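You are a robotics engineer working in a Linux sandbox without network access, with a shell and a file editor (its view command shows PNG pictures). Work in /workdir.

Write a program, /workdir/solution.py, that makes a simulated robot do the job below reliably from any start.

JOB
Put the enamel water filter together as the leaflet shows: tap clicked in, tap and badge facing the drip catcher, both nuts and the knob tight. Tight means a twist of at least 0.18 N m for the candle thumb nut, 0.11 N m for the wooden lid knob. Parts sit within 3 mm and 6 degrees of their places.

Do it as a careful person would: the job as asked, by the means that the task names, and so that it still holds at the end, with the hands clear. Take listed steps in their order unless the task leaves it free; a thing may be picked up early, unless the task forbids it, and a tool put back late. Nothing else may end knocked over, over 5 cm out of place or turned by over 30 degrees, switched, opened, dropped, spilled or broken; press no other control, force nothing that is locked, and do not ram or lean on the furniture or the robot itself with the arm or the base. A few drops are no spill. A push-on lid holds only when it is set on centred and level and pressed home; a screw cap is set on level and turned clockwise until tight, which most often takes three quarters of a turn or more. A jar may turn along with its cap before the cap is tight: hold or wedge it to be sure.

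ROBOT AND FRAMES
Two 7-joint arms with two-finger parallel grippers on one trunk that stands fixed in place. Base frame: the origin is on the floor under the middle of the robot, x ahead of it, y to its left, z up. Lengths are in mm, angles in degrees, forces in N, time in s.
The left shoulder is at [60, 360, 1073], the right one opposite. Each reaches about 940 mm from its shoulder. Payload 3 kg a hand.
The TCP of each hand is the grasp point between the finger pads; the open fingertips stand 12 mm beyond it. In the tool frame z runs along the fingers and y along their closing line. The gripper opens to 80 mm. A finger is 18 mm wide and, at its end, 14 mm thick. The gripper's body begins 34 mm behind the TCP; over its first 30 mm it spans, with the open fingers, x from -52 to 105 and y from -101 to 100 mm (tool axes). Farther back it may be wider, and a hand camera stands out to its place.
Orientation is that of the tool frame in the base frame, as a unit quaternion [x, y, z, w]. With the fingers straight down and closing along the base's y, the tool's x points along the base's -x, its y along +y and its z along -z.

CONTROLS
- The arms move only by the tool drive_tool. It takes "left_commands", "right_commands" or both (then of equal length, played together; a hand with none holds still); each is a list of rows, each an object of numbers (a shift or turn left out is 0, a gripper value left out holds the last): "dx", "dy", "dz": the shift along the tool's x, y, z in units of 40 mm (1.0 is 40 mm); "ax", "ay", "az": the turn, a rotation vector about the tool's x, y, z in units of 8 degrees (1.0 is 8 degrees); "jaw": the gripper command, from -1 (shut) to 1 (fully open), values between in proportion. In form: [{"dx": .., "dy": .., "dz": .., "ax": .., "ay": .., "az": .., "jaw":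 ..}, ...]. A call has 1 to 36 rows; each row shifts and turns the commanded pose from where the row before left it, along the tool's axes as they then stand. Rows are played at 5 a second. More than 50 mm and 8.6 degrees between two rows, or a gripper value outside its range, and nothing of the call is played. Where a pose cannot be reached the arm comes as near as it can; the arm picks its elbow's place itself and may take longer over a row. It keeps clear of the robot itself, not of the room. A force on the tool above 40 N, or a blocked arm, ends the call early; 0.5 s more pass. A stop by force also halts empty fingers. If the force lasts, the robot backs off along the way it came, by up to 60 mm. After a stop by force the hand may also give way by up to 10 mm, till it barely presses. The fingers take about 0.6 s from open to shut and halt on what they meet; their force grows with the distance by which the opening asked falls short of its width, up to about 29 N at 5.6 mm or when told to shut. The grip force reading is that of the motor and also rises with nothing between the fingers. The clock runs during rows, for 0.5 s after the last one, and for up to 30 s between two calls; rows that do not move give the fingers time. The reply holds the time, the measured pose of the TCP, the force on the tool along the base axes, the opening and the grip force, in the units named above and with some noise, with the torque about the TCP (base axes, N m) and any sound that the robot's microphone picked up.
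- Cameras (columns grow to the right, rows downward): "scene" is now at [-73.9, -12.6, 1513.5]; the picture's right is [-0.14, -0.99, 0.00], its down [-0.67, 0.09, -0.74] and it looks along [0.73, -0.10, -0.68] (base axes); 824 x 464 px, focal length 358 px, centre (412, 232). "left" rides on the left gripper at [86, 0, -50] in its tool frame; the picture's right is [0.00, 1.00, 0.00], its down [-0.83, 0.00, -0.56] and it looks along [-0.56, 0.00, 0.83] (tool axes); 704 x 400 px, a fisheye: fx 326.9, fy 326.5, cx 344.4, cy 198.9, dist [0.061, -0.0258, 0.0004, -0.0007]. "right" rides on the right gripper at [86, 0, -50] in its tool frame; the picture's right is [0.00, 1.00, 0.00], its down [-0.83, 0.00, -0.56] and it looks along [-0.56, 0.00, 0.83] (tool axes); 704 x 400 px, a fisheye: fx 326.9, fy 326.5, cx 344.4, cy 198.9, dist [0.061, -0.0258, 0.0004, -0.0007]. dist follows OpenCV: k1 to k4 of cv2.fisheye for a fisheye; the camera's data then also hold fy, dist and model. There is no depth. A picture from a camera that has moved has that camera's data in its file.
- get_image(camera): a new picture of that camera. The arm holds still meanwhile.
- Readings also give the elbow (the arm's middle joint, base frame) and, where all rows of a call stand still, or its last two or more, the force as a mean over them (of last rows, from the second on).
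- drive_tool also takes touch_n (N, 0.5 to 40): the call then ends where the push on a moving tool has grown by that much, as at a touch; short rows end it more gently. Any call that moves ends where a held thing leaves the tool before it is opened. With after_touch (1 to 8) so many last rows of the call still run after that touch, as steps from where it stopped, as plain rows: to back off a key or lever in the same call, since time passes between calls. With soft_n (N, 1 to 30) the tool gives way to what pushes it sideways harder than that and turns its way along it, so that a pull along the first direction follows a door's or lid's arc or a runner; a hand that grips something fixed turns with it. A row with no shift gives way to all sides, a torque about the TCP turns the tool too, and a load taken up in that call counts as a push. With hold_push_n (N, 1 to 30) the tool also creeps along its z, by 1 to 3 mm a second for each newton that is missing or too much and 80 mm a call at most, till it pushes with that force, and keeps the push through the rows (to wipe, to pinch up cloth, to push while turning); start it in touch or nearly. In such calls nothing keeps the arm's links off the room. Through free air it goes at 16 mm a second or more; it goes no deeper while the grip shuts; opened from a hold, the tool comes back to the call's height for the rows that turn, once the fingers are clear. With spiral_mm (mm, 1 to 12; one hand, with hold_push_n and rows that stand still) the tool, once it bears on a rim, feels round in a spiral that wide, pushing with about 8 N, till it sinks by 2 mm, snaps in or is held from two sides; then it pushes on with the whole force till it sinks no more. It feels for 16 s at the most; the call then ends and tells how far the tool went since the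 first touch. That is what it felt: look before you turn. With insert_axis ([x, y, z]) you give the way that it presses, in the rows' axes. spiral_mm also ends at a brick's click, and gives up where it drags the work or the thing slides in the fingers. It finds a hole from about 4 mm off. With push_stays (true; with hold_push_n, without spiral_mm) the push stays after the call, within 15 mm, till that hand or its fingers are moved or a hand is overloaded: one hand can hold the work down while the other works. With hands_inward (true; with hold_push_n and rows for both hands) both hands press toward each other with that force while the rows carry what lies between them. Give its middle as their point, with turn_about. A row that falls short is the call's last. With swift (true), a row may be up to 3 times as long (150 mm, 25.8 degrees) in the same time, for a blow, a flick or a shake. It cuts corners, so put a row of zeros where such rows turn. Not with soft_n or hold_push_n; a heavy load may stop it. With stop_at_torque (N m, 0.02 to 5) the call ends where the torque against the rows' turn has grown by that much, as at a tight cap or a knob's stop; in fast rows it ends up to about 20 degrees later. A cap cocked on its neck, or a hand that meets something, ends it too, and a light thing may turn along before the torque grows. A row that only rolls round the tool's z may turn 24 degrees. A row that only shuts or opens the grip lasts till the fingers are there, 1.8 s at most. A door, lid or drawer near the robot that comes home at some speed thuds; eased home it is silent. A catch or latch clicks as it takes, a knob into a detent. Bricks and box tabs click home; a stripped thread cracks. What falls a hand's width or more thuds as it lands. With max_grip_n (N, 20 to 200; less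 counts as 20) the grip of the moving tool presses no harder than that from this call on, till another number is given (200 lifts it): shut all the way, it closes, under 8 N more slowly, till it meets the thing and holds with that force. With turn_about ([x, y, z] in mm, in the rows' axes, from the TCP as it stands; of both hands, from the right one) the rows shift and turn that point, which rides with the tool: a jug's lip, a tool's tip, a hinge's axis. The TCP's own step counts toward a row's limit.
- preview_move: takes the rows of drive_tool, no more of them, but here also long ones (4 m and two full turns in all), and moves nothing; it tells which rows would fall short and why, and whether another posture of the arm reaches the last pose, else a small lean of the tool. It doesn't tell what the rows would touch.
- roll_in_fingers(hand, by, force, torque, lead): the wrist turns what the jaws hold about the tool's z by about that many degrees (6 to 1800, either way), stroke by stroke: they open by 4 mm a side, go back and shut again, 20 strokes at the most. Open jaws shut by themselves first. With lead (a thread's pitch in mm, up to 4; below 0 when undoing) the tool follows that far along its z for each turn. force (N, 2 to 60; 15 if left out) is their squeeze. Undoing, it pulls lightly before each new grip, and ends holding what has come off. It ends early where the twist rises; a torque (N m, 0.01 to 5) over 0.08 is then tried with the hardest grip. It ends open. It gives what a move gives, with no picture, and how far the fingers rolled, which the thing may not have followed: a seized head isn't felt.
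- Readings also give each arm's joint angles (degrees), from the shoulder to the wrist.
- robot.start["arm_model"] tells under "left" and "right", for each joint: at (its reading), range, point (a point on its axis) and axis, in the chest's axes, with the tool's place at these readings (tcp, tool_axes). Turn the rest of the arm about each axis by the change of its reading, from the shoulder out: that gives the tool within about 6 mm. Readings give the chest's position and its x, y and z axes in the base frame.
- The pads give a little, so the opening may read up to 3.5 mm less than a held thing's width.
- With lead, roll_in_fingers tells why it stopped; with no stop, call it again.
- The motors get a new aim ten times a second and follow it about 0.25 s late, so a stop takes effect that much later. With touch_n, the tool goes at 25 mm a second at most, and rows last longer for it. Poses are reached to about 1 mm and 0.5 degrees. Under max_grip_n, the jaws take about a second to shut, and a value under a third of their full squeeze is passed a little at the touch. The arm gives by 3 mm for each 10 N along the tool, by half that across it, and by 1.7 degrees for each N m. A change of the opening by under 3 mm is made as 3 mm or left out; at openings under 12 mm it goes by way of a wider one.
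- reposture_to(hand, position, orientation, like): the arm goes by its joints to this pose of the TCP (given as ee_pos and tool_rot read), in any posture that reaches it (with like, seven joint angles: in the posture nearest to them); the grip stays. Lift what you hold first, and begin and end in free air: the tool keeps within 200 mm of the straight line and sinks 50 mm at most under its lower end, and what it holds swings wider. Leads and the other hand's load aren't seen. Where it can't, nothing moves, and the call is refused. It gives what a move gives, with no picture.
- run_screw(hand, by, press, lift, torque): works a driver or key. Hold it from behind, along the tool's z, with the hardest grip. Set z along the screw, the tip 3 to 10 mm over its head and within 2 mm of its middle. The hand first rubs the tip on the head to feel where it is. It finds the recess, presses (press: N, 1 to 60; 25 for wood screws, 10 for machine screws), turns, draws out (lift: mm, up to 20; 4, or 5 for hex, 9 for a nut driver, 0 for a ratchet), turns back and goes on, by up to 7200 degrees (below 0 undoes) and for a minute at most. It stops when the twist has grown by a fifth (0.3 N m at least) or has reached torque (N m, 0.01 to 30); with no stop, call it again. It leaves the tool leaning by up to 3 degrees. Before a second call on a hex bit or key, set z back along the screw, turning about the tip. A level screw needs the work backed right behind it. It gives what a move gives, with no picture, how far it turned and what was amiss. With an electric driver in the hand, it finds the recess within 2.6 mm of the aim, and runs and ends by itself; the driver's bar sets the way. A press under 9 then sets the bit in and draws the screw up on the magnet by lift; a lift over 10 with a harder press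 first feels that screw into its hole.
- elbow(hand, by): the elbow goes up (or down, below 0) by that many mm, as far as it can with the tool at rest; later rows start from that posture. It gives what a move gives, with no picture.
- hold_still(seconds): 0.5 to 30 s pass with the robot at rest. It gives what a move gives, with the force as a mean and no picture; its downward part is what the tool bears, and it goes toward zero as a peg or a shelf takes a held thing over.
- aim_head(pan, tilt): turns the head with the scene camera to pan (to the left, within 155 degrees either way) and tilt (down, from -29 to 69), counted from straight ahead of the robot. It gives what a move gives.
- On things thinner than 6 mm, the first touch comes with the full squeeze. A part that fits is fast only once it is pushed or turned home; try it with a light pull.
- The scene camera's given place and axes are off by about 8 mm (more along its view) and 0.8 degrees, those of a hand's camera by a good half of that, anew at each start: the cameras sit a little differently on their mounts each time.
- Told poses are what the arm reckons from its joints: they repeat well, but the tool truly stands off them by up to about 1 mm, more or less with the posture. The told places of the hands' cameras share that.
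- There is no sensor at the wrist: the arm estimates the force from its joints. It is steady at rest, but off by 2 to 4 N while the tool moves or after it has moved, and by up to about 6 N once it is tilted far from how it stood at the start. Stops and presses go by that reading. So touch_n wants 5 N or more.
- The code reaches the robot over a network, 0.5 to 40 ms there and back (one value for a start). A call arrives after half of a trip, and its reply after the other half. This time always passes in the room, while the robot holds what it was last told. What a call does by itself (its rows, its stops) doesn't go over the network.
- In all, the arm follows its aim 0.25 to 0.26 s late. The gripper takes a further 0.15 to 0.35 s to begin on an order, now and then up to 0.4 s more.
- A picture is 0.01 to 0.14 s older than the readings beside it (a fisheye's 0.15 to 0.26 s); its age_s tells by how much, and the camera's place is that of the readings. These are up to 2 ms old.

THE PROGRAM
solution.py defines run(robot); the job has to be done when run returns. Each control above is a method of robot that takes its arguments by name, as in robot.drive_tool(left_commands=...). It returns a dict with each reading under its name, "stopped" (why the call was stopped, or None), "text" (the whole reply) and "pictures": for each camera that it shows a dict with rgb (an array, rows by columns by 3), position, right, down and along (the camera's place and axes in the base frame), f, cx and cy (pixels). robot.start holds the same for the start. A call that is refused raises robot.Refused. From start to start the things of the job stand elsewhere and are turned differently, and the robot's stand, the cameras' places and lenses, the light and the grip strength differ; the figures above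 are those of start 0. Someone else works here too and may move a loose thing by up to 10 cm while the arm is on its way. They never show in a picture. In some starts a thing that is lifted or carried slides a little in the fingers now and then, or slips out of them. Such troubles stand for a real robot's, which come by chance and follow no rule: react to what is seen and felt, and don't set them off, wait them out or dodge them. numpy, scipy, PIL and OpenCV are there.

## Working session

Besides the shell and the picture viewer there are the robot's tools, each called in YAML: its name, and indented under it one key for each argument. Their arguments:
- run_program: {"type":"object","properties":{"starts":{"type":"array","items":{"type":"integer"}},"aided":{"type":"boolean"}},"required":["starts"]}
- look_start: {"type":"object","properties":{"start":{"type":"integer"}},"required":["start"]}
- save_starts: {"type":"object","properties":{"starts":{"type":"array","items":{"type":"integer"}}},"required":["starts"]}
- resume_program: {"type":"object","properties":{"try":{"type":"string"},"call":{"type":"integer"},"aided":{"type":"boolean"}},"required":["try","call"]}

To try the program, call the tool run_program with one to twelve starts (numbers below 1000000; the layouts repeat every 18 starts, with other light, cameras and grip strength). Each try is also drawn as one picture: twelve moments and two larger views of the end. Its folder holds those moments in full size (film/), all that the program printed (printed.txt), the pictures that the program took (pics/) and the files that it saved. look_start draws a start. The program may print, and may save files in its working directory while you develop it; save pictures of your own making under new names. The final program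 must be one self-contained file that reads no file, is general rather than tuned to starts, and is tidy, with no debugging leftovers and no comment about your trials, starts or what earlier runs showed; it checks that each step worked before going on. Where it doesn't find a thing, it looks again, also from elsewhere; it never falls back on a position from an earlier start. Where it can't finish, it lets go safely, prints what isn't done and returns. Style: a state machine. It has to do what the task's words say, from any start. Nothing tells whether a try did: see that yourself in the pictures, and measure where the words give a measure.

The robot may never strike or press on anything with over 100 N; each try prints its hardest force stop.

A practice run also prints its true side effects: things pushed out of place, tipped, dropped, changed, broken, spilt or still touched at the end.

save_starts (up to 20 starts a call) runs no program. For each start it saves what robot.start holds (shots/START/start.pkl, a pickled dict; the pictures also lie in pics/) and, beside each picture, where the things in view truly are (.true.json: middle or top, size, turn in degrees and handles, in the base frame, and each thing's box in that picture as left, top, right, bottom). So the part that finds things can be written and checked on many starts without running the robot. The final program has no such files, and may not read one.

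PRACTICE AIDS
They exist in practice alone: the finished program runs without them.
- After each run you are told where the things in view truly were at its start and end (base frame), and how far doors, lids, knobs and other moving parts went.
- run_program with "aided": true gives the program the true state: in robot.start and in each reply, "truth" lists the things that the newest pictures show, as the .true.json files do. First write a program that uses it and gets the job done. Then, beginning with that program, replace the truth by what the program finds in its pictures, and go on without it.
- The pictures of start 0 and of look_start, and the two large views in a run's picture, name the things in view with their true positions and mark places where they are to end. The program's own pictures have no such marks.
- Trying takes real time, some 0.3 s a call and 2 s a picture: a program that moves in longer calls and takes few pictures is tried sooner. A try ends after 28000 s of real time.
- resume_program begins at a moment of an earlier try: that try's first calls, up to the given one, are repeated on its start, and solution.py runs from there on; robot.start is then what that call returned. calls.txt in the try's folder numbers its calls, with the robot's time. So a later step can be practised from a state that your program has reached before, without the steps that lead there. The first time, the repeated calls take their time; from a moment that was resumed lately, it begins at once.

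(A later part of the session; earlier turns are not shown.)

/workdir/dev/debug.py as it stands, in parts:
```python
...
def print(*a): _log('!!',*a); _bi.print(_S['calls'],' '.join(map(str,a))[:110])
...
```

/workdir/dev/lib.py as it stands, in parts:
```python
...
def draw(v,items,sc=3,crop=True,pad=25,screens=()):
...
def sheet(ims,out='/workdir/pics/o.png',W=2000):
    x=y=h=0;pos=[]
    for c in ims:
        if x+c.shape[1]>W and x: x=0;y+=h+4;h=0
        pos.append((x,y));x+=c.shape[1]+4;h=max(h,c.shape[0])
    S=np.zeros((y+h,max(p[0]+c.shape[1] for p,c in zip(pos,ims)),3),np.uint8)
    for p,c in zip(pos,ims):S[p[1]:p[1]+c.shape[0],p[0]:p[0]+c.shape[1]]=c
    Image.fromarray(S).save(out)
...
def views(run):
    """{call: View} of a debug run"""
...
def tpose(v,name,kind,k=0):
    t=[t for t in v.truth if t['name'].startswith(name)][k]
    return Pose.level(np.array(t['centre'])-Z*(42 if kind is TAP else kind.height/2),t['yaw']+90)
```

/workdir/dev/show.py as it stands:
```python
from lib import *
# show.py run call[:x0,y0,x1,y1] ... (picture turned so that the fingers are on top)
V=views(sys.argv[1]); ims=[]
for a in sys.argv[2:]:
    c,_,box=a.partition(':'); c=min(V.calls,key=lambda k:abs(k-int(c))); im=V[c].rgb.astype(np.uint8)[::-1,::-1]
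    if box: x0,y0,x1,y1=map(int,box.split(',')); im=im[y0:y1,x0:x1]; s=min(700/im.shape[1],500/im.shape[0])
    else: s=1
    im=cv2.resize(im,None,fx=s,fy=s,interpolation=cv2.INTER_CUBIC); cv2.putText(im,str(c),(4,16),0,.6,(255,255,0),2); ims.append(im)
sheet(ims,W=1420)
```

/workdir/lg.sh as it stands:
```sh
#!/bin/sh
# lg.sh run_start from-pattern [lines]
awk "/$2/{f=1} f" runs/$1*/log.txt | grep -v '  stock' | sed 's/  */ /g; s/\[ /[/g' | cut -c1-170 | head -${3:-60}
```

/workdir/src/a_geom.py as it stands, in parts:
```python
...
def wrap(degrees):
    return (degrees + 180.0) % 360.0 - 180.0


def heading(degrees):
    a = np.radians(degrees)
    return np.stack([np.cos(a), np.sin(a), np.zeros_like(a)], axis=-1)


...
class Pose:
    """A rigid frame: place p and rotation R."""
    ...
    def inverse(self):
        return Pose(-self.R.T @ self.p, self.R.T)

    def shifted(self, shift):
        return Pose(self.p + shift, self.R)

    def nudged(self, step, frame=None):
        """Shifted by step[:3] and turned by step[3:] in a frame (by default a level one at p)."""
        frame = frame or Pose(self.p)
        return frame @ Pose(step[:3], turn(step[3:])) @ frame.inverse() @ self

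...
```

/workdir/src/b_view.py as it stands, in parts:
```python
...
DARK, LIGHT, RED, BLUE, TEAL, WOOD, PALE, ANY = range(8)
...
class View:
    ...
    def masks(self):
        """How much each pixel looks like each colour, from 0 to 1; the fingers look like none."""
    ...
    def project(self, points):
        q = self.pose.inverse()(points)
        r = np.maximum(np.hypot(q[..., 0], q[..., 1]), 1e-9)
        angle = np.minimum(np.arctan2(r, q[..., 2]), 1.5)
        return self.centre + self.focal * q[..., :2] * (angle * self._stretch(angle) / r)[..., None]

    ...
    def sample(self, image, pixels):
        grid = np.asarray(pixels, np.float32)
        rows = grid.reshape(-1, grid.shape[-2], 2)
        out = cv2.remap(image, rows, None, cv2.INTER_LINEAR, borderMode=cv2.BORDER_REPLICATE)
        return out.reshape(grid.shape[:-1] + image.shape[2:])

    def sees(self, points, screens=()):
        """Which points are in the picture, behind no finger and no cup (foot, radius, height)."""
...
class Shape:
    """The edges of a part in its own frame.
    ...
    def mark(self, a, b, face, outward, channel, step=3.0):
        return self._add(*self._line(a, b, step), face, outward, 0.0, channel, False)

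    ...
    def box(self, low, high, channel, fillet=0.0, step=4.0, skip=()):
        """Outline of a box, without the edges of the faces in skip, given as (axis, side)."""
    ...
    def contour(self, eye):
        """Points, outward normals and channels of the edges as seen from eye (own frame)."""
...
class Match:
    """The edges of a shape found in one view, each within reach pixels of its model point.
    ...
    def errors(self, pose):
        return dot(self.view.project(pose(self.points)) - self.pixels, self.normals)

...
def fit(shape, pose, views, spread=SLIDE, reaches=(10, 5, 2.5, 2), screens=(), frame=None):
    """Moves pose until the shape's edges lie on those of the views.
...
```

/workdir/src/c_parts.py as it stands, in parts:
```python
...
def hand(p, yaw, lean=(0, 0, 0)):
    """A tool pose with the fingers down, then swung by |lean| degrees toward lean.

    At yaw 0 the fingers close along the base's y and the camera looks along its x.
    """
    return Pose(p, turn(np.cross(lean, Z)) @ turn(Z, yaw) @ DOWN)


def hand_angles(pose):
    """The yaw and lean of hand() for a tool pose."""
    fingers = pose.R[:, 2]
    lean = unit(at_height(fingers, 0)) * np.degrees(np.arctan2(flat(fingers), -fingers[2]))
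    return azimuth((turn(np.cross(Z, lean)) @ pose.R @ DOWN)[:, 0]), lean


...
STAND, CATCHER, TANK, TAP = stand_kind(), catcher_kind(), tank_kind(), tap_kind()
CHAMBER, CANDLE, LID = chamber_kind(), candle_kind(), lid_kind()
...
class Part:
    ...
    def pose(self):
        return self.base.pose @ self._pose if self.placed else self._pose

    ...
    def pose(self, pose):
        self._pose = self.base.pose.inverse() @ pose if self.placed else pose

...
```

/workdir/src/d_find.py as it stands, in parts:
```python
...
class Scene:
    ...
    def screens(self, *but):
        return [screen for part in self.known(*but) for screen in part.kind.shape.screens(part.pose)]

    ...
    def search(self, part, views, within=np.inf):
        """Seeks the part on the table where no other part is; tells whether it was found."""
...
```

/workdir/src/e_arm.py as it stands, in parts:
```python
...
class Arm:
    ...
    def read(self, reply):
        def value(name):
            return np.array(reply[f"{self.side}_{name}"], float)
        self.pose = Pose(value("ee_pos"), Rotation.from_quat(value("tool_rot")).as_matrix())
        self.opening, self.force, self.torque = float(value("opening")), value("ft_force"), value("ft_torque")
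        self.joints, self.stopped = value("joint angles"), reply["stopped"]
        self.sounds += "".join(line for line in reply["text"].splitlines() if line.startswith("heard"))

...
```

```bash
cd /workdir; cat src/b_view.py
```

```text
# ---------------------------------------------------------------- pictures

CAMERA_ON_TOOL = np.array([86.0, 0.0, -50.0])
CELL = 3.0
GRID = np.stack(np.meshgrid(np.arange(470, 1050, CELL), np.arange(-780, 780, CELL), TABLE, indexing="ij"), -1)[:, :, 0]
DARK, LIGHT, RED, BLUE, TEAL, WOOD, PALE, ANY = range(8)
CHANNELS = np.array([[-.33, -.33, -.33], [.33, .33, .33], [1, -.5, -.5], [-.7, -.3, 1],
                     [-1, .6, .4], [1, 0, -1], [1, 0, 0], [0, 0, 0]], np.float32)
HUES = {RED: (2, 15, 0.45), WOOD: (25, 14, 0.3), BLUE: (225, 22, 0.35), TEAL: (178, 22, 0.18)}


class Lens:
    """What has been learnt about one hand camera: its mount and its colour cast."""

    def __init__(self):
        self.mount = np.zeros(6)
        self.gains = np.ones(3, np.float32)


class View:
    """One picture of a hand camera, with the tool's pose and opening at that moment."""

    def __init__(self, picture, lens, tool, opening):
        self.rgb = np.asarray(picture["rgb"], np.float32)
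        self.lens, self.tool, self.opening = lens, tool, opening
        u, _, vt = np.linalg.svd(np.array([picture[k] for k in ("right", "down", "along")], float))
        self.seat = Pose(CAMERA_ON_TOOL, tool.R.T @ (u @ vt).T)
        self.focal = np.array([picture["f"], picture.get("fy", picture["f"])], float)
        self.centre = np.array([picture["cx"], picture["cy"]], float)
        self.dist = np.array(picture["dist"], float)
        self.size = np.array(self.rgb.shape[1::-1])

    def masks(self):
        """How much each pixel looks like each colour, from 0 to 1; the fingers look like none."""
        hsv = cv2.cvtColor(cv2.GaussianBlur(self.rgb * self.lens.gains, (0, 0), 0.8), cv2.COLOR_RGB2HSV)
        hue, saturation, value = cv2.split(hsv)
        masks = {colour: np.clip((width - np.abs(wrap(hue - middle))) / 4, 0, 1) * (value > 25)
                 * np.clip((saturation - least) / 0.1, 0, 1)
                 for colour, (middle, width, least) in HUES.items()}
        around = cv2.morphologyEx(value, cv2.MORPH_CLOSE, np.ones((25, 25), np.uint8))
        dark = np.clip((0.82 - value / (around + 1)) / 0.25, 0, 1) * (saturation < 0.45)
        masks[DARK] = cv2.morphologyEx(dark, cv2.MORPH_CLOSE, np.ones((7, 7), np.uint8))
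        masks[PALE] = (cv2.blur(saturation, (5, 5)) < 0.085) & (value > 40)
        coarse = np.stack(np.meshgrid(*[np.arange(1.5, side, 4) for side in self.size]), -1)
        seen = cv2.resize(self.sees(self.pose.p + 500 * self.rays(coarse)).astype(np.uint8), self.size)
        return {colour: (mask * seen).astype(np.float32) for colour, mask in masks.items()}

    def overhead(self, colour, height):
        """A colour's mask as seen from straight above, on a level plane over the table."""
        return self.sample(self.masks[colour], self.project(GRID + Z * height))

    def balance(self):
        """Sets the lens's gains so that the table comes out grey."""
        patch = np.stack(np.meshgrid(np.arange(560, 950, 8), np.arange(-400, 600, 8), TABLE), -1)[:, :, 0]
        colours = self.sample(self.rgb, self.project(patch))[self.sees(patch)]
        table = np.median(colours[np.ptp(colours, axis=1) < 0.25 * colours.max(1)], 0)
        self.lens.gains = (table.mean() / table).astype(np.float32)

    @property
    def pose(self):
        return self.tool @ self.seat @ Pose(self.lens.mount[:3], turn(self.lens.mount[3:]))

    def _stretch(self, angle):
        k, a = self.dist, angle * angle
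        return 1 + a * (k[0] + a * (k[1] + a * (k[2] + a * k[3])))

    def project(self, points):
        q = self.pose.inverse()(points)
        r = np.maximum(np.hypot(q[..., 0], q[..., 1]), 1e-9)
        angle = np.minimum(np.arctan2(r, q[..., 2]), 1.5)
        return self.centre + self.focal * q[..., :2] * (angle * self._stretch(angle) / r)[..., None]

    def rays(self, pixels):
        xy = (np.asarray(pixels, float) - self.centre) / self.focal
        r = angle = np.linalg.norm(xy, axis=-1)
        for _ in range(8):
            angle = r / self._stretch(angle)
        local = np.concatenate([unit(xy) * np.sin(angle)[..., None], np.cos(angle)[..., None]], -1)
        return local @ self.pose.R.T

    def on_plane(self, pixels, z):
        rays, eye = self.rays(pixels), self.pose.p
        return eye + rays * ((z - eye[2]) / np.minimum(rays[..., 2], -1e-3))[..., None]

    def sample(self, image, pixels):
        grid = np.asarray(pixels, np.float32)
        rows = grid.reshape(-1, grid.shape[-2], 2)
        out = cv2.remap(image, rows, None, cv2.INTER_LINEAR, borderMode=cv2.BORDER_REPLICATE)
        return out.reshape(grid.shape[:-1] + image.shape[2:])

    def sees(self, points, screens=()):
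        """Which points are in the picture, behind no finger and no cup (foot, radius, height)."""
        points = np.asarray(points, float)
        pixels, eye = self.project(points), self.pose.p
        seen = np.all((pixels > 3) & (pixels < self.size - 4), -1)
        seen &= np.linalg.norm((pixels - self.centre) / self.focal, axis=-1) < 1.08
        to_tool = self.tool.inverse()
        start, span = to_tool(eye), (points - eye) @ self.tool.R
        span = np.where(np.abs(span) < 1e-9, 1e-9, span)
        half = self.opening / 2
        for side in (1, -1):
            for low, high in (([-10.5, half - 1.5, -9], [10.5, half + 17, 13.5]),
                              ([-13, half + 3, -36], [13, half + 30, -5]), ([-20, 0, -90], [20, 103, -33])):
                ends = (np.array([low, high]) * [1, side, 1] - start) / span[..., None, :]
                enter, leave = ends.min(-2).max(-1), ends.max(-2).min(-1)
                seen &= ~((enter < leave) & (enter < 1) & (leave > 0))
        span = points - eye
        rise = np.where(np.abs(span[..., 2]) < 1e-9, 1e-9, span[..., 2])
        for foot, radius, height in screens:
            off = eye - foot
            a, b = dot(span[..., :2], span[..., :2]) + 1e-9, span[..., :2] @ off[:2]
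            root = b * b - a * (off[:2] @ off[:2] - radius ** 2)
            near, far = ((-b + s * np.sqrt(np.maximum(root, 0))) / a for s in (-1, 1))
            floor = -off[2] / rise
            hidden = (near < floor) & (floor < far) & (0 < floor) & (floor < 0.99)
            for share in (near, far):
                hidden |= (np.abs(off[2] + share * rise - height / 2) < height / 2) & (0 < share) & (share < 0.99)
            seen &= ~(hidden & (root > 0))
        return seen


# ---------------------------------------------------------------- edge models

class Shape:
    """The edges of a part in its own frame.

    An outline lies between two faces and counts where just one of them shows. A mark
    lies on one face. The named colour channel is higher inside the edge than outside.
    cups (foot, radius, height) are the part's upright round walls, which hide what is behind them.
    """

    def __init__(self, *cups):
        self.rows, self.cups = np.zeros((0, 15)), cups

    def screens(self, pose):
        return [(pose(foot), radius, height) for foot, radius, height in self.cups]

    def _add(self, points, tangents, first, second, fillet, channel, outline):
        vectors = np.broadcast_arrays(points, unit(tangents), first, second)
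        numbers = np.tile([fillet, channel, outline], (len(points), 1))
        self.rows = np.vstack([self.rows, np.hstack(vectors + (numbers,))])
        return self

    @staticmethod
    def _circle(radius, z, count):
        out = heading(np.arange(count) * 360.0 / count)
        return out * radius + Z * z, np.cross(Z, out), out

    def rim(self, radius, z, up, channel, fillet=0.0, count=48):
        """Outline of a cylinder's upper (up=1) or lower (up=-1) end."""
        points, tangents, out = self._circle(radius - fillet, z - up * fillet, count)
        return self._add(points, tangents, up * Z, out, fillet, channel, True)

    def ring(self, radius, z, outward, channel, fillet=0.0, count=48):
        """A circle seen from above; its outside is outward (1) or inward (-1)."""
        points, tangents, out = self._circle(radius, z, count)
        return self._add(points, tangents, Z, outward * out, fillet, channel, False)

    @staticmethod
    def _line(a, b, step):
        a, b = np.array(a, float), np.array(b, float)
        count = max(2, round(np.linalg.norm(b - a) / step))
        return a + np.outer((np.arange(count) + 0.5) / count, b - a), b - a

    def rod(self, a, b, radius, channel, step=3.0):
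        """Both flanks of a round bar."""
        points, tangent = self._line(a, b, step)
        for side in (1, -1):
            self._add(points, side * tangent, 0 * Z, 0 * Z, radius, channel, False)
        return self

    def mark(self, a, b, face, outward, channel, step=3.0):
        return self._add(*self._line(a, b, step), face, outward, 0.0, channel, False)

    def loop(self, points, faces, channel):
        """A closed mark through points that run anticlockwise as seen from the faces' side."""
        tangents = np.roll(points, -1, 0) - np.roll(points, 1, 0)
        return self._add(points, tangents, faces, unit(np.cross(tangents, faces)), 0.0, channel, False)

    def box(self, low, high, channel, fillet=0.0, step=4.0, skip=()):
        """Outline of a box, without the edges of the faces in skip, given as (axis, side)."""
        ends = np.array([np.add(low, fillet), np.subtract(high, fillet)])
        for along, sides in itertools.product(range(3), itertools.product((0, 1), repeat=2)):
            faces = list(zip([k for k in range(3) if k != along], sides))
            if any(face in skip for face in faces):
                continue
            a, b = ends.copy()
            for axis, side in faces:
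                a[axis] = b[axis] = ends[side, axis]
            normals = [np.eye(3)[axis] * (2 * side - 1) for axis, side in faces]
            self._add(*self._line(a, b, step), *normals, fillet, channel, True)
        return self

    def join(self, other, pose=Pose([0, 0, 0])):
        rows = other.rows.copy()
        rows[:, :12] = (rows[:, :12].reshape(-1, 3) @ pose.R.T).reshape(-1, 12)
        rows[:, :3] += pose.p
        self.rows = np.vstack([self.rows, rows])
        return self

    def contour(self, eye):
        """Points, outward normals and channels of the edges as seen from eye (own frame)."""
        points, tangents, first, second = (self.rows[:, k:k + 3] for k in (0, 3, 6, 9))
        fillet, channel, outline = self.rows[:, 12], self.rows[:, 13], self.rows[:, 14] > 0
        sight = unit(eye - points)
        a, b = dot(first, sight), dot(second, sight)
        shown = np.where(outline, a * b < 0, (a > 0.12) | ~first.any(1))
        normals = unit(np.cross(tangents, sight))
        hint = np.where(outline[:, None], first + second, second)
        normals *= np.where(dot(normals, hint) < 0, -1, 1)[:, None]
        across = np.cross(tangents, normals)
        lean = fillet / np.maximum(np.abs(dot(across, eye - points)), fillet + 1e-6)
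        across *= np.sign(dot(across, sight))[:, None]
        touch = normals * np.sqrt(1 - lean ** 2)[:, None] + across * lean[:, None]
        points = points + touch * fillet[:, None]
        return points[shown], normals[shown], channel[shown].astype(int)


class Match:
    """The edges of a shape found in one view, each within reach pixels of its model point.

    Where the shape is nearer than the fingers, pixels count as they would at the fingers.
    """

    def __init__(self, shape, pose, view, reach, screens=()):
        points, normals, channel = shape.contour(pose.inverse()(view.pose.p))
        if pose is not view.tool:
            seen = view.sees(pose(points), [*screens, *shape.screens(pose)])
            points, normals, channel = points[seen], normals[seen], channel[seen]
        self.view, self.expected = view, len(points)
        self.points, self.pixels, self.normals = np.zeros((0, 3)), np.zeros((0, 2)), np.zeros((0, 2))
        if not self.expected:
            return
        pixels = view.project(pose(points))
        along = np.cross(normals @ pose.R.T, unit(pose(points) - view.pose.p))
        tangent = unit(view.project(pose(points) + 0.1 * along) - pixels)
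        outward = tangent[:, ::-1] * [1, -1]
        outward *= np.sign(dot(outward, view.project(pose(points + 0.1 * normals)) - pixels))[:, None]
        outward *= np.maximum(100 / np.linalg.norm(pose(points) - view.pose.p, axis=1), 1)[:, None]
        steps = np.arange(-reach - 2.0, reach + 2.1, 0.5)
        line = pixels[:, None] + steps[None, :, None] * outward[:, None]
        strips = [view.sample(view.rgb, line + s * tangent[:, None]) for s in (-1, 0, 1)]
        colours = np.mean(strips, 0) * view.lens.gains
        fall = -2 * ndimage.gaussian_filter1d(colours, 1.4, axis=1, order=1, mode="nearest")
        strength = np.where((channel == ANY)[:, None], np.linalg.norm(fall, axis=2) / 1.7,
                            dot(fall, CHANNELS[channel][:, None]))
        score = strength * np.exp(-0.5 * (steps / (reach + 1.0)) ** 2)
        peaks = (strength >= np.roll(strength, 1, 1)) & (strength >= np.roll(strength, -1, 1))
        score[~peaks | (np.abs(steps) > reach)] = 0
        best, each = np.clip(score.argmax(1), 1, len(steps) - 2), np.arange(len(points))
        before, peak, after = (strength[each, best + k] for k in (-1, 0, 1))
        offset = steps[best] + 0.25 * (before - after) / np.minimum(before - 2 * peak + after, -1e-6)
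        found = (score.max(1) > 0) & (peak > 1.5 + 0.012 * colours.mean((1, 2)))
        self.points, self.normals = points[found], (outward / dot(outward, outward)[:, None])[found]
        self.pixels = (pixels + offset[:, None] * outward)[found]

    def errors(self, pose):
        return dot(self.view.project(pose(self.points)) - self.pixels, self.normals)

    def slopes(self, pose, about):
        """How the errors change as the shape is nudged: shifted, and turned about a point."""
        points = pose(self.points)
        pixels = self.view.project(points[:, None] + 0.01 * np.vstack([np.zeros(3), np.eye(3)]))
        shift = dot(pixels[:, 1:] - pixels[:, :1], self.normals[:, None]) / 0.01
        return np.hstack([shift, np.radians(np.cross(points - about, shift))])


class Fit:
    """A fitted pose; support is the share of the expected edge points that lie on an edge."""

    def __init__(self, pose, matches):
        self.pose = pose
        self.expected = sum(m.expected for m in matches)
        self.hits = sum(int(np.sum(np.abs(m.errors(pose)) < 1.2)) for m in matches)
        self.support = self.hits / max(self.expected, 1)
        self.merit = self.hits - 0.5 * self.expected

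    @property
    def good(self):
        return self.support > 0.6 and self.hits >= 12


def robust_step(slopes, errors, scale, values, spread):
    """One Gauss-Newton step that makes little of errors beyond scale."""
    weighted = slopes / (1 + (errors / scale) ** 2)[:, None]
    prior = 1 / np.asarray(spread, float) ** 2
    return -np.linalg.solve(weighted.T @ slopes + np.diag(prior), weighted.T @ errors + prior * values)


SLIDE = (50, 50, 0, 0, 0, 0)
SLIDE_TURN = (50, 50, 0, 0, 0, 50)


def fit(shape, pose, views, spread=SLIDE, reaches=(10, 5, 2.5, 2), screens=(), frame=None):
    """Moves pose until the shape's edges lie on those of the views.

    spread tells how far each shift (mm) and turn (degrees) in frame is likely to go; 0 holds it.
    """
    frame = frame or Pose(pose.p)
    free, step, matches = np.flatnonzero(spread), np.zeros(6), []
    for reach in reaches:
        matches = [Match(shape, pose.nudged(step, frame), view, reach, screens) for view in views]
        if sum(len(m.points) for m in matches) < 6:
            break
        for scale in (reach, reach / 2, reach / 4):
            moved = pose.nudged(step, frame)
            slopes = np.vstack([m.slopes(moved, frame(step[:3])) for m in matches])
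            slopes = (slopes.reshape(-1, 3) @ frame.R).reshape(-1, 6)[:, free]
            errors = np.concatenate([m.errors(moved) for m in matches])
            step[free] += robust_step(slopes, errors, scale, step[free], np.array(spread)[free])
    return Fit(pose.nudged(step, frame), matches)
```

```bash
cd /workdir/dev; cat > t_tap.py <<'P'
from lib import *
import re
ims=[]
for run,call in (('054_start96',205),('054_start98',None),('054_start73',None),('047_start52',None)):
    L=open(glob.glob('/workdir/runs/%s*'%run)[0]+'/log.txt').read().splitlines()
    c1=[int(l.split()[0]) for k,l in enumerate(L) if 'see tap' in l and 'confirm tank' in L[k-1]][:1]
    c2=[int(l.split()[0]) for l in L if 'turn tank' in l][:1]
    V=views(run)
    for c in c1+c2:
        v=V[c]; tank=tpose(v,'enamel tank',TANK); p=tank@Pose([-118.3,0,0])
        f=fit(TAP.shape,p,[v],(2,2,1,0,0,2),(8,4,3,2),TANK.shape.screens(tank)); m=Match(TAP.shape,f.pose,v,2,TANK.shape.screens(tank))
        print(run,c,f.hits,f.expected)
        sc=6; im=cv2.resize(v.rgb.astype(np.uint8),None,fx=sc,fy=sc,interpolation=cv2.INTER_CUBIC)
        pts,_,_=TAP.shape.contour(f.pose.inverse()(v.pose.p)); pts=f.pose(pts); pts=pts[v.sees(pts,TAP.shape.screens(f.pose))]; px=v.project(pts)
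        for q in px: cv2.circle(im,tuple(np.round(((q+.5)*sc-.5)).astype(int)),2,(255,0,0),-1)
        for q in v.project(f.pose(m.points[np.abs(m.errors(f.pose))<1.2])): cv2.circle(im,tuple(np.round(((q+.5)*sc-.5)).astype(int)),2,(0,255,0),-1)
        lo=np.maximum(px.min(0)-15,0).astype(int)*sc; hi=(px.max(0)+15).astype(int)*sc
        ims.append(im[lo[1]:hi[1],lo[0]:hi[0]][::-1,::-1])
sheet(ims,W=1600)
P
python3 t_tap.py
```

```text
054_start96 205 53 103
054_start98 232 62 102
054_start98 417 54 87
054_start73 225 77 102
054_start73 427 59 87
047_start52 214 51 102
047_start52 404 65 87
```

View /workdir/pics/o.png

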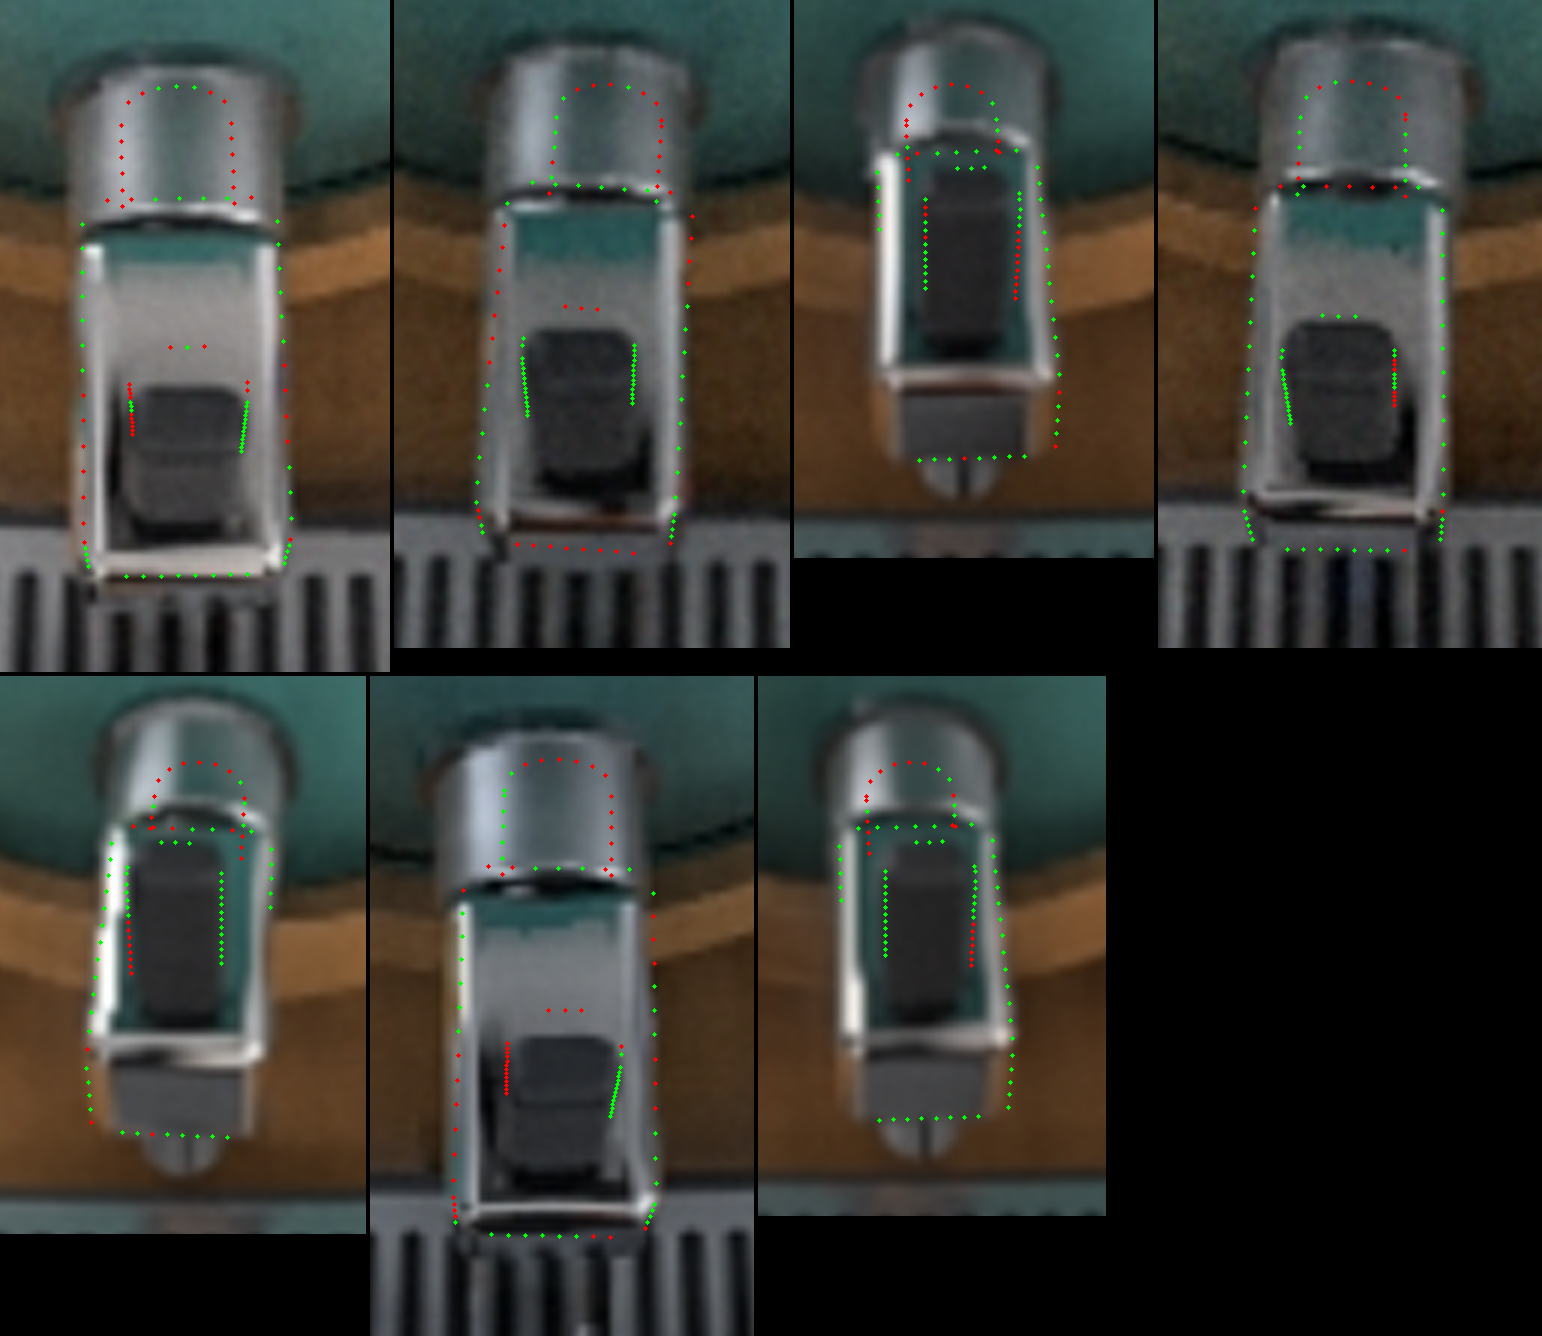

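```bash
cd /workdir/dev; cat > t_tap2.py <<'P'
from lib import *
import re
CHANNELS=np.vstack([CHANNELS,[[-1,0,1]]]).astype(np.float32); STEEL=8
def mk(kind):
    s=Shape(([-20.5, 0, 45], 5.5, 29))
    if kind=='nostem':
        s.box([-30, -11.3, 25], [11.3, 11.3, 44.4], ANY, 1.5, step=3, skip=[(2, 0)]); s.mark([-30, -8, 28], [-30, 8, 28], -X, -Z, ANY, step=2)
    if kind.startswith('steel'):
        for side in (1,-1): s.mark([-29,side*11.3,43],[-2 if kind!='steel3' else 9,side*11.3,43],Z,side*Y,STEEL,step=1.5)
    if kind!='steel2': s.box([-24.5, -5.7, 49], [-16.4, 5.7, 75.1], DARK, 3.2, step=1.5, skip=[(2, 0)])
    return s
S={'old':TAP.shape,**{k:mk(k) for k in ('nostem','steel','steel2','steel3')}}
res={k:[] for k in S}; pres=[]; null=[]
for d in sorted(glob.glob('/workdir/runs/04[78]_*')+glob.glob('/workdir/runs/05[14]_*')):
    L=open(d+'/log.txt').read().splitlines()
    c0=[int(l.split()[0]) for k,l in enumerate(L) if 'confirm tank' in l and 'see tap' not in L[k+1]][-1:]
    c1=[int(l.split()[0]) for k,l in enumerate(L) if 'see tap' in l and 'confirm tank' in L[k-1]][:1]
    c2=[int(l.split()[0]) for l in L if 'turn tank' in l][::2]
    V=views(os.path.basename(d))
    for cs,out in ((c0,null),(c1,pres)):
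        for c in cs:
            v=V[c]; p=tpose(v,'enamel tank',TANK)@Pose([-118.3,0,0])
            w=[v.sample(v.masks[WOOD],v.project(p(np.array([[x,y+dy,44] for x in range(-14,5,2) for y in (-4,0,4)])))).mean() for dy in (0,24,-24)]
            out.append(np.round(w,2))
    for c in c2:
        v=V[c]; tank=tpose(v,'enamel tank',TANK); tap=tpose(v,'push-in tap',TAP); axis=Pose(tank.p); p=tank@Pose([-118.3,0,0])
        for k,sh in S.items():
            F=[fit(sh,p.nudged(np.r_[0*Z,yaw*Z],axis),[v],(1,1,1.5,0,0,2),(5,3,2),TANK.shape.screens(tank),axis) for yaw in range(-20,21,2)]
            b=max(F,key=lambda f:f.merit); far=max([f.support for f in F if abs(wrap(f.pose.yaw-b.pose.yaw))>4 and f.hits>=12],default=0)
            res[k].append((b.support,b.hits,wrap(b.pose.yaw-tank.yaw),far))
for k,r in res.items():
    r=np.array(r); print(k,len(r),'support',np.percentile(r[:,0],[0,10,50]),'hits',r[:,1].min(),'yaw err',r[:,2].mean().round(2),r[:,2].std().round(2),abs(r[:,2]).max().round(1),'far',np.percentile(r[:,3],[50,90,100]))
pres=np.array(pres); null=np.array(null); print(pres.min(0),pres.max(0),null.min(0),null.max(0))
P
time python3 t_tap2.py
```

```text
Traceback (most recent call last):
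  File "/workdir/dev/t_tap2.py", line 28, in <module>
    F=[fit(sh,p.nudged(np.r_[0*Z,yaw*Z],axis),[v],(1,1,1.5,0,0,2),(5,3,2),TANK.shape.screens(tank),axis) for yaw in range(-20,21,2)]
       ~~~^^^^^^^^^^^^^^^^^^^^^^^^^^^^^^^^^^^^^^^^^^^^^^^^^^^^^^^^^^^^^^^^^^^^^^^^^^^^^^^^^^^^^^^^^^^^^^
  File "/workdir/src/b_view.py", line 304, in fit
    matches = [Match(shape, pose.nudged(step, frame), view, reach, screens) for view in views]
               ~~~~~^^^^^^^^^^^^^^^^^^^^^^^^^^^^^^^^^^^^^^^^^^^^^^^^^^^^^^^
  File "/workdir/src/b_view.py", line 248, in __init__
    dot(fall, CHANNELS[channel][:, None]))
              ~~~~~~~~^^^^^^^^^
IndexError: index 8 is out of bounds for axis 0 with size 8

real	0m0.880s
user	0m0.986s
sys	0m0.068s
```

```bash
cd /workdir/dev; sed -i 's/^CHANNELS=np.vstack/import lib; lib.CHANNELS=np.vstack/' t_tap2.py; time python3 t_tap2.py
```

```text
old 76 support [0.52 0.61 0.69] hits 54.0 yaw err 0.03 0.48 1.8 far [0.4  0.46 0.59]
nostem 76 support [0.57 0.69 0.77] hits 47.0 yaw err -0.0 0.43 1.0 far [0.42 0.47 0.58]
steel 76 support [0.45 0.56 0.7 ] hits 31.0 yaw err 0.1 0.5 1.3 far [0.37 0.42 0.46]
steel2 76 support [0.61 0.71 0.89] hits 22.0 yaw err 0.04 0.44 0.9 far [0.   0.   0.36]
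steel3 76 support [0.42 0.51 0.62] hits 34.0 yaw err 0.13 0.53 1.4 far [0.33 0.38 0.46]
[0. 1. 1.] [0. 1. 1.] [0. 0. 0.] [1. 1. 1.]
real	0m44.913s
user	0m44.350s
sys	0m0.246s
```

```bash
cd /workdir/dev; sed -i 's/^    for c in c2:/    for c in []:/; s/^for k,r in res.items():/print(np.array(null)[:,0])\nfor k,r in []:/' t_tap2.py; python3 t_tap2.py; ./../lg.sh 2>/dev/null; cd ..; ./lg.sh 054_start101 '== place_seals' 40 | grep -B6 -A6 thud;  ./lg.sh 054_start73 '== place_candles' 14
```

```text
[1.   1.   0.   1.   1.   0.99 1.   1.   1.   1.   1.   1.   1.   1.   1.   1.   1.   1.   1.   1.   1.   1.   1.   1.   1.   1.   1.   1.  ]
[0. 1. 1.] [0. 1. 1.] [0. 0. 0.] [1. 1. 1.]
 312 513 see candle seal 60/60 [613.9 479.5 730.6] err [-0.1 -0.5 0.6]
 324 537 hold candle seal True 28/38 [0.2 -0.1 -0.8] [-0. -0. 0.] err [0. 1.1 0.5]
 324 537 see top chamber 88/92 [707.6 -49.7 906.9] err [0.6 0.3 0.9] yaw 0.6
 330 543 hold candle seal True 27/38 [0.2 -0.1 -0.7] [-0. -0. 0.] err [0. 0.9 0.5]
 330 543 see top chamber 71/75 [707.2 -50.1 907. ] err [0.2 -0.1 1. ] yaw 0.7
 335 551 lowered to 0.4 above [709.2 -88.9 1018.9] F [0.2 -1.6 -0.1] open 30.9
 336 553 heard: thud
 341 564 == place_candles
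 341 564 plan filter candle 4.8 right [669. -394. 798.] yaw 75 lean 0 -> [705. -11. 998.] yaw 93 lean 0
 346 573 see filter candle 79/80 [669.5 -393.4 730. ] err [0.5 0.6 -0. ]
 350 580 see filter candle 77/80 [669.6 -393.3 730.3] err [0.6 0.7 0.3]
 361 598 hold filter candle True 64/66 [-0.5 0. 0.6] [0.1 0.3 0. ] err [-0.1 -0.1 0.5]
 361 598 see top chamber 109/113 [707. -49.7 905.8] err [0. 0.3 -0.2] yaw 0.1
 329 532 == place_candles
 329 532 plan filter candle NONE
 329 532 plan filter candle 3.6 left [738. -373. 798.] yaw -90 lean 0 -> [702. 58. 998.] yaw -82 lean 0
 329 532 plan filter candle 3.5 left [738. -373. 798.] yaw -30 lean 0 -> [702. 58. 998.] yaw -82 lean 0
 329 532 plan filter candle 3.6 left [738. -373. 798.] yaw -60 lean 0 -> [702. 58. 998.] yaw -82 lean 0
 329 532 plan filter candle 4.0 left [738. -373. 798.] yaw 45 lean 0 -> [702. 58. 998.] yaw -82 lean 0
 329 532 plan filter candle NONE
 329 532 plan filter candle NONE
 329 532 plan filter candle NONE
 329 532 plan filter candle NONE
 329 532 plan filter candle 5.4 right [738. -373. 798.] yaw 45 lean 20 -> [614. 228. 798.] yaw 30 lean 20
 334 545 see filter candle 81/81 [739. -371.8 730.6] err [1. 0.2 0.6]
 338 552 see filter candle 68/69 [738.6 -372.1 730.9] err [0.6 -0.1 0.9]
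 347 569 hold filter candle False 9/59 [0.2 0. -0.1] [-0.1 0.2 -0.3] err [0.2 -0.3 -0.2]
```

```bash
cd /workdir; grep -l thud runs/04[78]*/log.txt runs/05*/log.txt; grep -B2 thud runs/04[78]*/log.txt | cut -c1-140; python3 - <<'P'
import glob,re,collections
R=collections.defaultdict(list)
for d in sorted(glob.glob('runs/04[7-9]_*')+glob.glob('runs/05*')):
    try: L=open(d+'/log.txt').read().splitlines()
    except: continue
    for k,l in enumerate(L):
        m=re.search(r'confirm (.*) (True|False)',l)
        if m:
            s=L[k-1]; h,x=map(int,re.search(r'(\d+)/(\d+)',s).groups()); t=re.search(r'\] tilt (\S+) err',s); z=re.search(r'\[(.*?)\]',s)[1].split()[2]
            R[m[1]].append((h/x,float(t[1]) if t else 0,float(z)))
import numpy as np
for k,r in R.items():
    r=np.array(r); print(k,len(r),'support',np.sort(r[:,0])[:4].round(2),'tilt',np.sort(r[:,1])[-4:],'z',np.sort(r[:,2])[[0,1,-2,-1]])
P
cd dev; python3 show.py 054_start73 347
```

```text
runs/054_start101/log.txt
runs/054_start92/log.txt
drip catcher 28 support [0.7  0.71 0.72 0.72] tilt [1.2 1.2 1.3 1.3] z [742.2 742.7 744.5 744.6]
tank 60 support [0.86 0.86 0.87 0.87] tilt [0.3 0.3 0.3 0.3] z [795.2 795.6 797.  797. ]
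top chamber 25 support [0.92 0.94 0.95 0.95] tilt [0.2 0.2 0.2 0.3] z [905.4 905.4 907.  907.3]
filter candle 51 support [0.7  0.75 0.75 0.76] tilt [0.8 0.8 0.8 0.8] z [928.2 928.3 930.3 930.4]
lid 25 support [0.86 0.89 0.93 0.93] tilt [0.2 0.3 0.3 0.5] z [1018.2 1018.4 1019.5 1019.7]
```

View /workdir/pics/o.png

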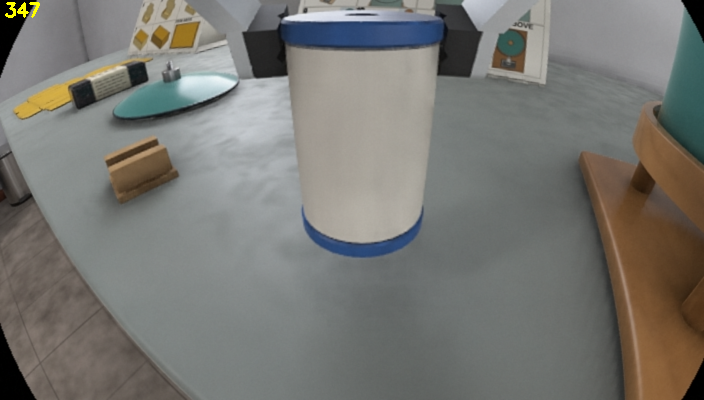

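```bash
cd /workdir/dev; cat > t_c.py <<'P'
from lib import *
V=views('054_start73'); v=V[347]; p=tpose(v,'filter candle',CANDLE,0)
print([ (t['name'],t['centre']) for t in v.truth if 'candle' in t['name']])
for s in (0,4,8):
    f=fit(CANDLE.held,p.shifted(-Z*s),[v],CANDLE.play,(14,7,3,2),(),hand(v.tool.p,hand_angles(v.tool)[0])); print(s,f.hits,f.expected,f.pose.p-p.p,f.pose.tilt)
f=fit(CANDLE.held,p,[v],CANDLE.play,(5,3,2)); print(f.hits,f.expected,f.pose.p-p.p,f.pose.tilt)
sheet([draw(v,[(CANDLE.held,p)])])
import re
for d in sorted(glob.glob('/workdir/runs/04[8]_*')+glob.glob('/workdir/runs/05[14]_*')):
    L=open(d+'/log.txt').read().splitlines(); V=views(os.path.basename(d)); st='';out=[]
    for l in L:
        m=re.search(r'== (\w+)',l)
        if m: st=m[1]
        if st=='place_seals' and 'lowered' in l and float(l.split()[4])<3.5 and float(re.search(r'\[(.*?)\]',l)[1].split()[2])>900:
            c=min(k for k in V.calls if k>int(l.split()[0])); v=V[c]
            T=[t for t in v.truth if t['name'].startswith('candle seal') and t['centre'][2]>900]
            xy=np.array(re.search(r'\[(.*?)\]',l)[1].split(),float)[:2]
            t=min(T,key=lambda t:np.linalg.norm(t['centre'][:2]-xy),default=None)
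            if t: out.append(round(float(v.sample(v.masks[RED],v.project(np.array(t['centre'])+Z*5+10*heading(np.arange(0,360,10.)))).mean()),2))
    print(os.path.basename(d),out,end='; ')
P
python3 t_c.py
```

```text
[('candle seal', [713.0, -19.0, 925.0]), ('filter candle', [613.0, 228.0, 801.0]), ('candle seal', [702.0, 59.0, 925.0]), ('filter candle', [627.0, -134.0, 766.0]), ('candle thumb nut', [578.0, -239.0, 737.0]), ('candle thumb nut', [635.0, -373.0, 737.0])]
0 22 68 [ 3.09  1.13 -2.67] 1.7648087063996998
4 22 70 [ 3.18  1.17 -2.73] 1.8268036319324452
8 16 70 [ 4.36  1.69 -4.01] 2.541396452594312
57 59 [ 0.35 -0.22  0.46] 0.19291836520188932
048_start49 [0.86, 0.84]; 048_start54 [0.87, 0.84]; 048_start57 [0.85, 0.83]; 048_start60 [0.84, 0.84]; 048_start62 [0.86, 0.86]; 048_start63 [0.83, 0.86]; 051_start57 [0.86, 0.84]; 051_start63 [0.86, 0.85]; 051_start73 [0.86, 0.86]; 051_start74 [0.85, 0.86]; 051_start76 [0.87, 0.87]; 051_start77 [0.85, 0.88]; 051_start82 [0.86, 0.86]; 051_start87 [0.84, 0.85]; 054_start101 [0.84, 0.84]; 054_start106 [0.85, 0.85]; 054_start73 [0.84, 0.86]; 054_start74 []; 054_start76 [0.86, 0.85]; 054_start92 [0.85, 0.85]; 054_start96 []; 054_start98 [0.85, 0.85]; 
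```

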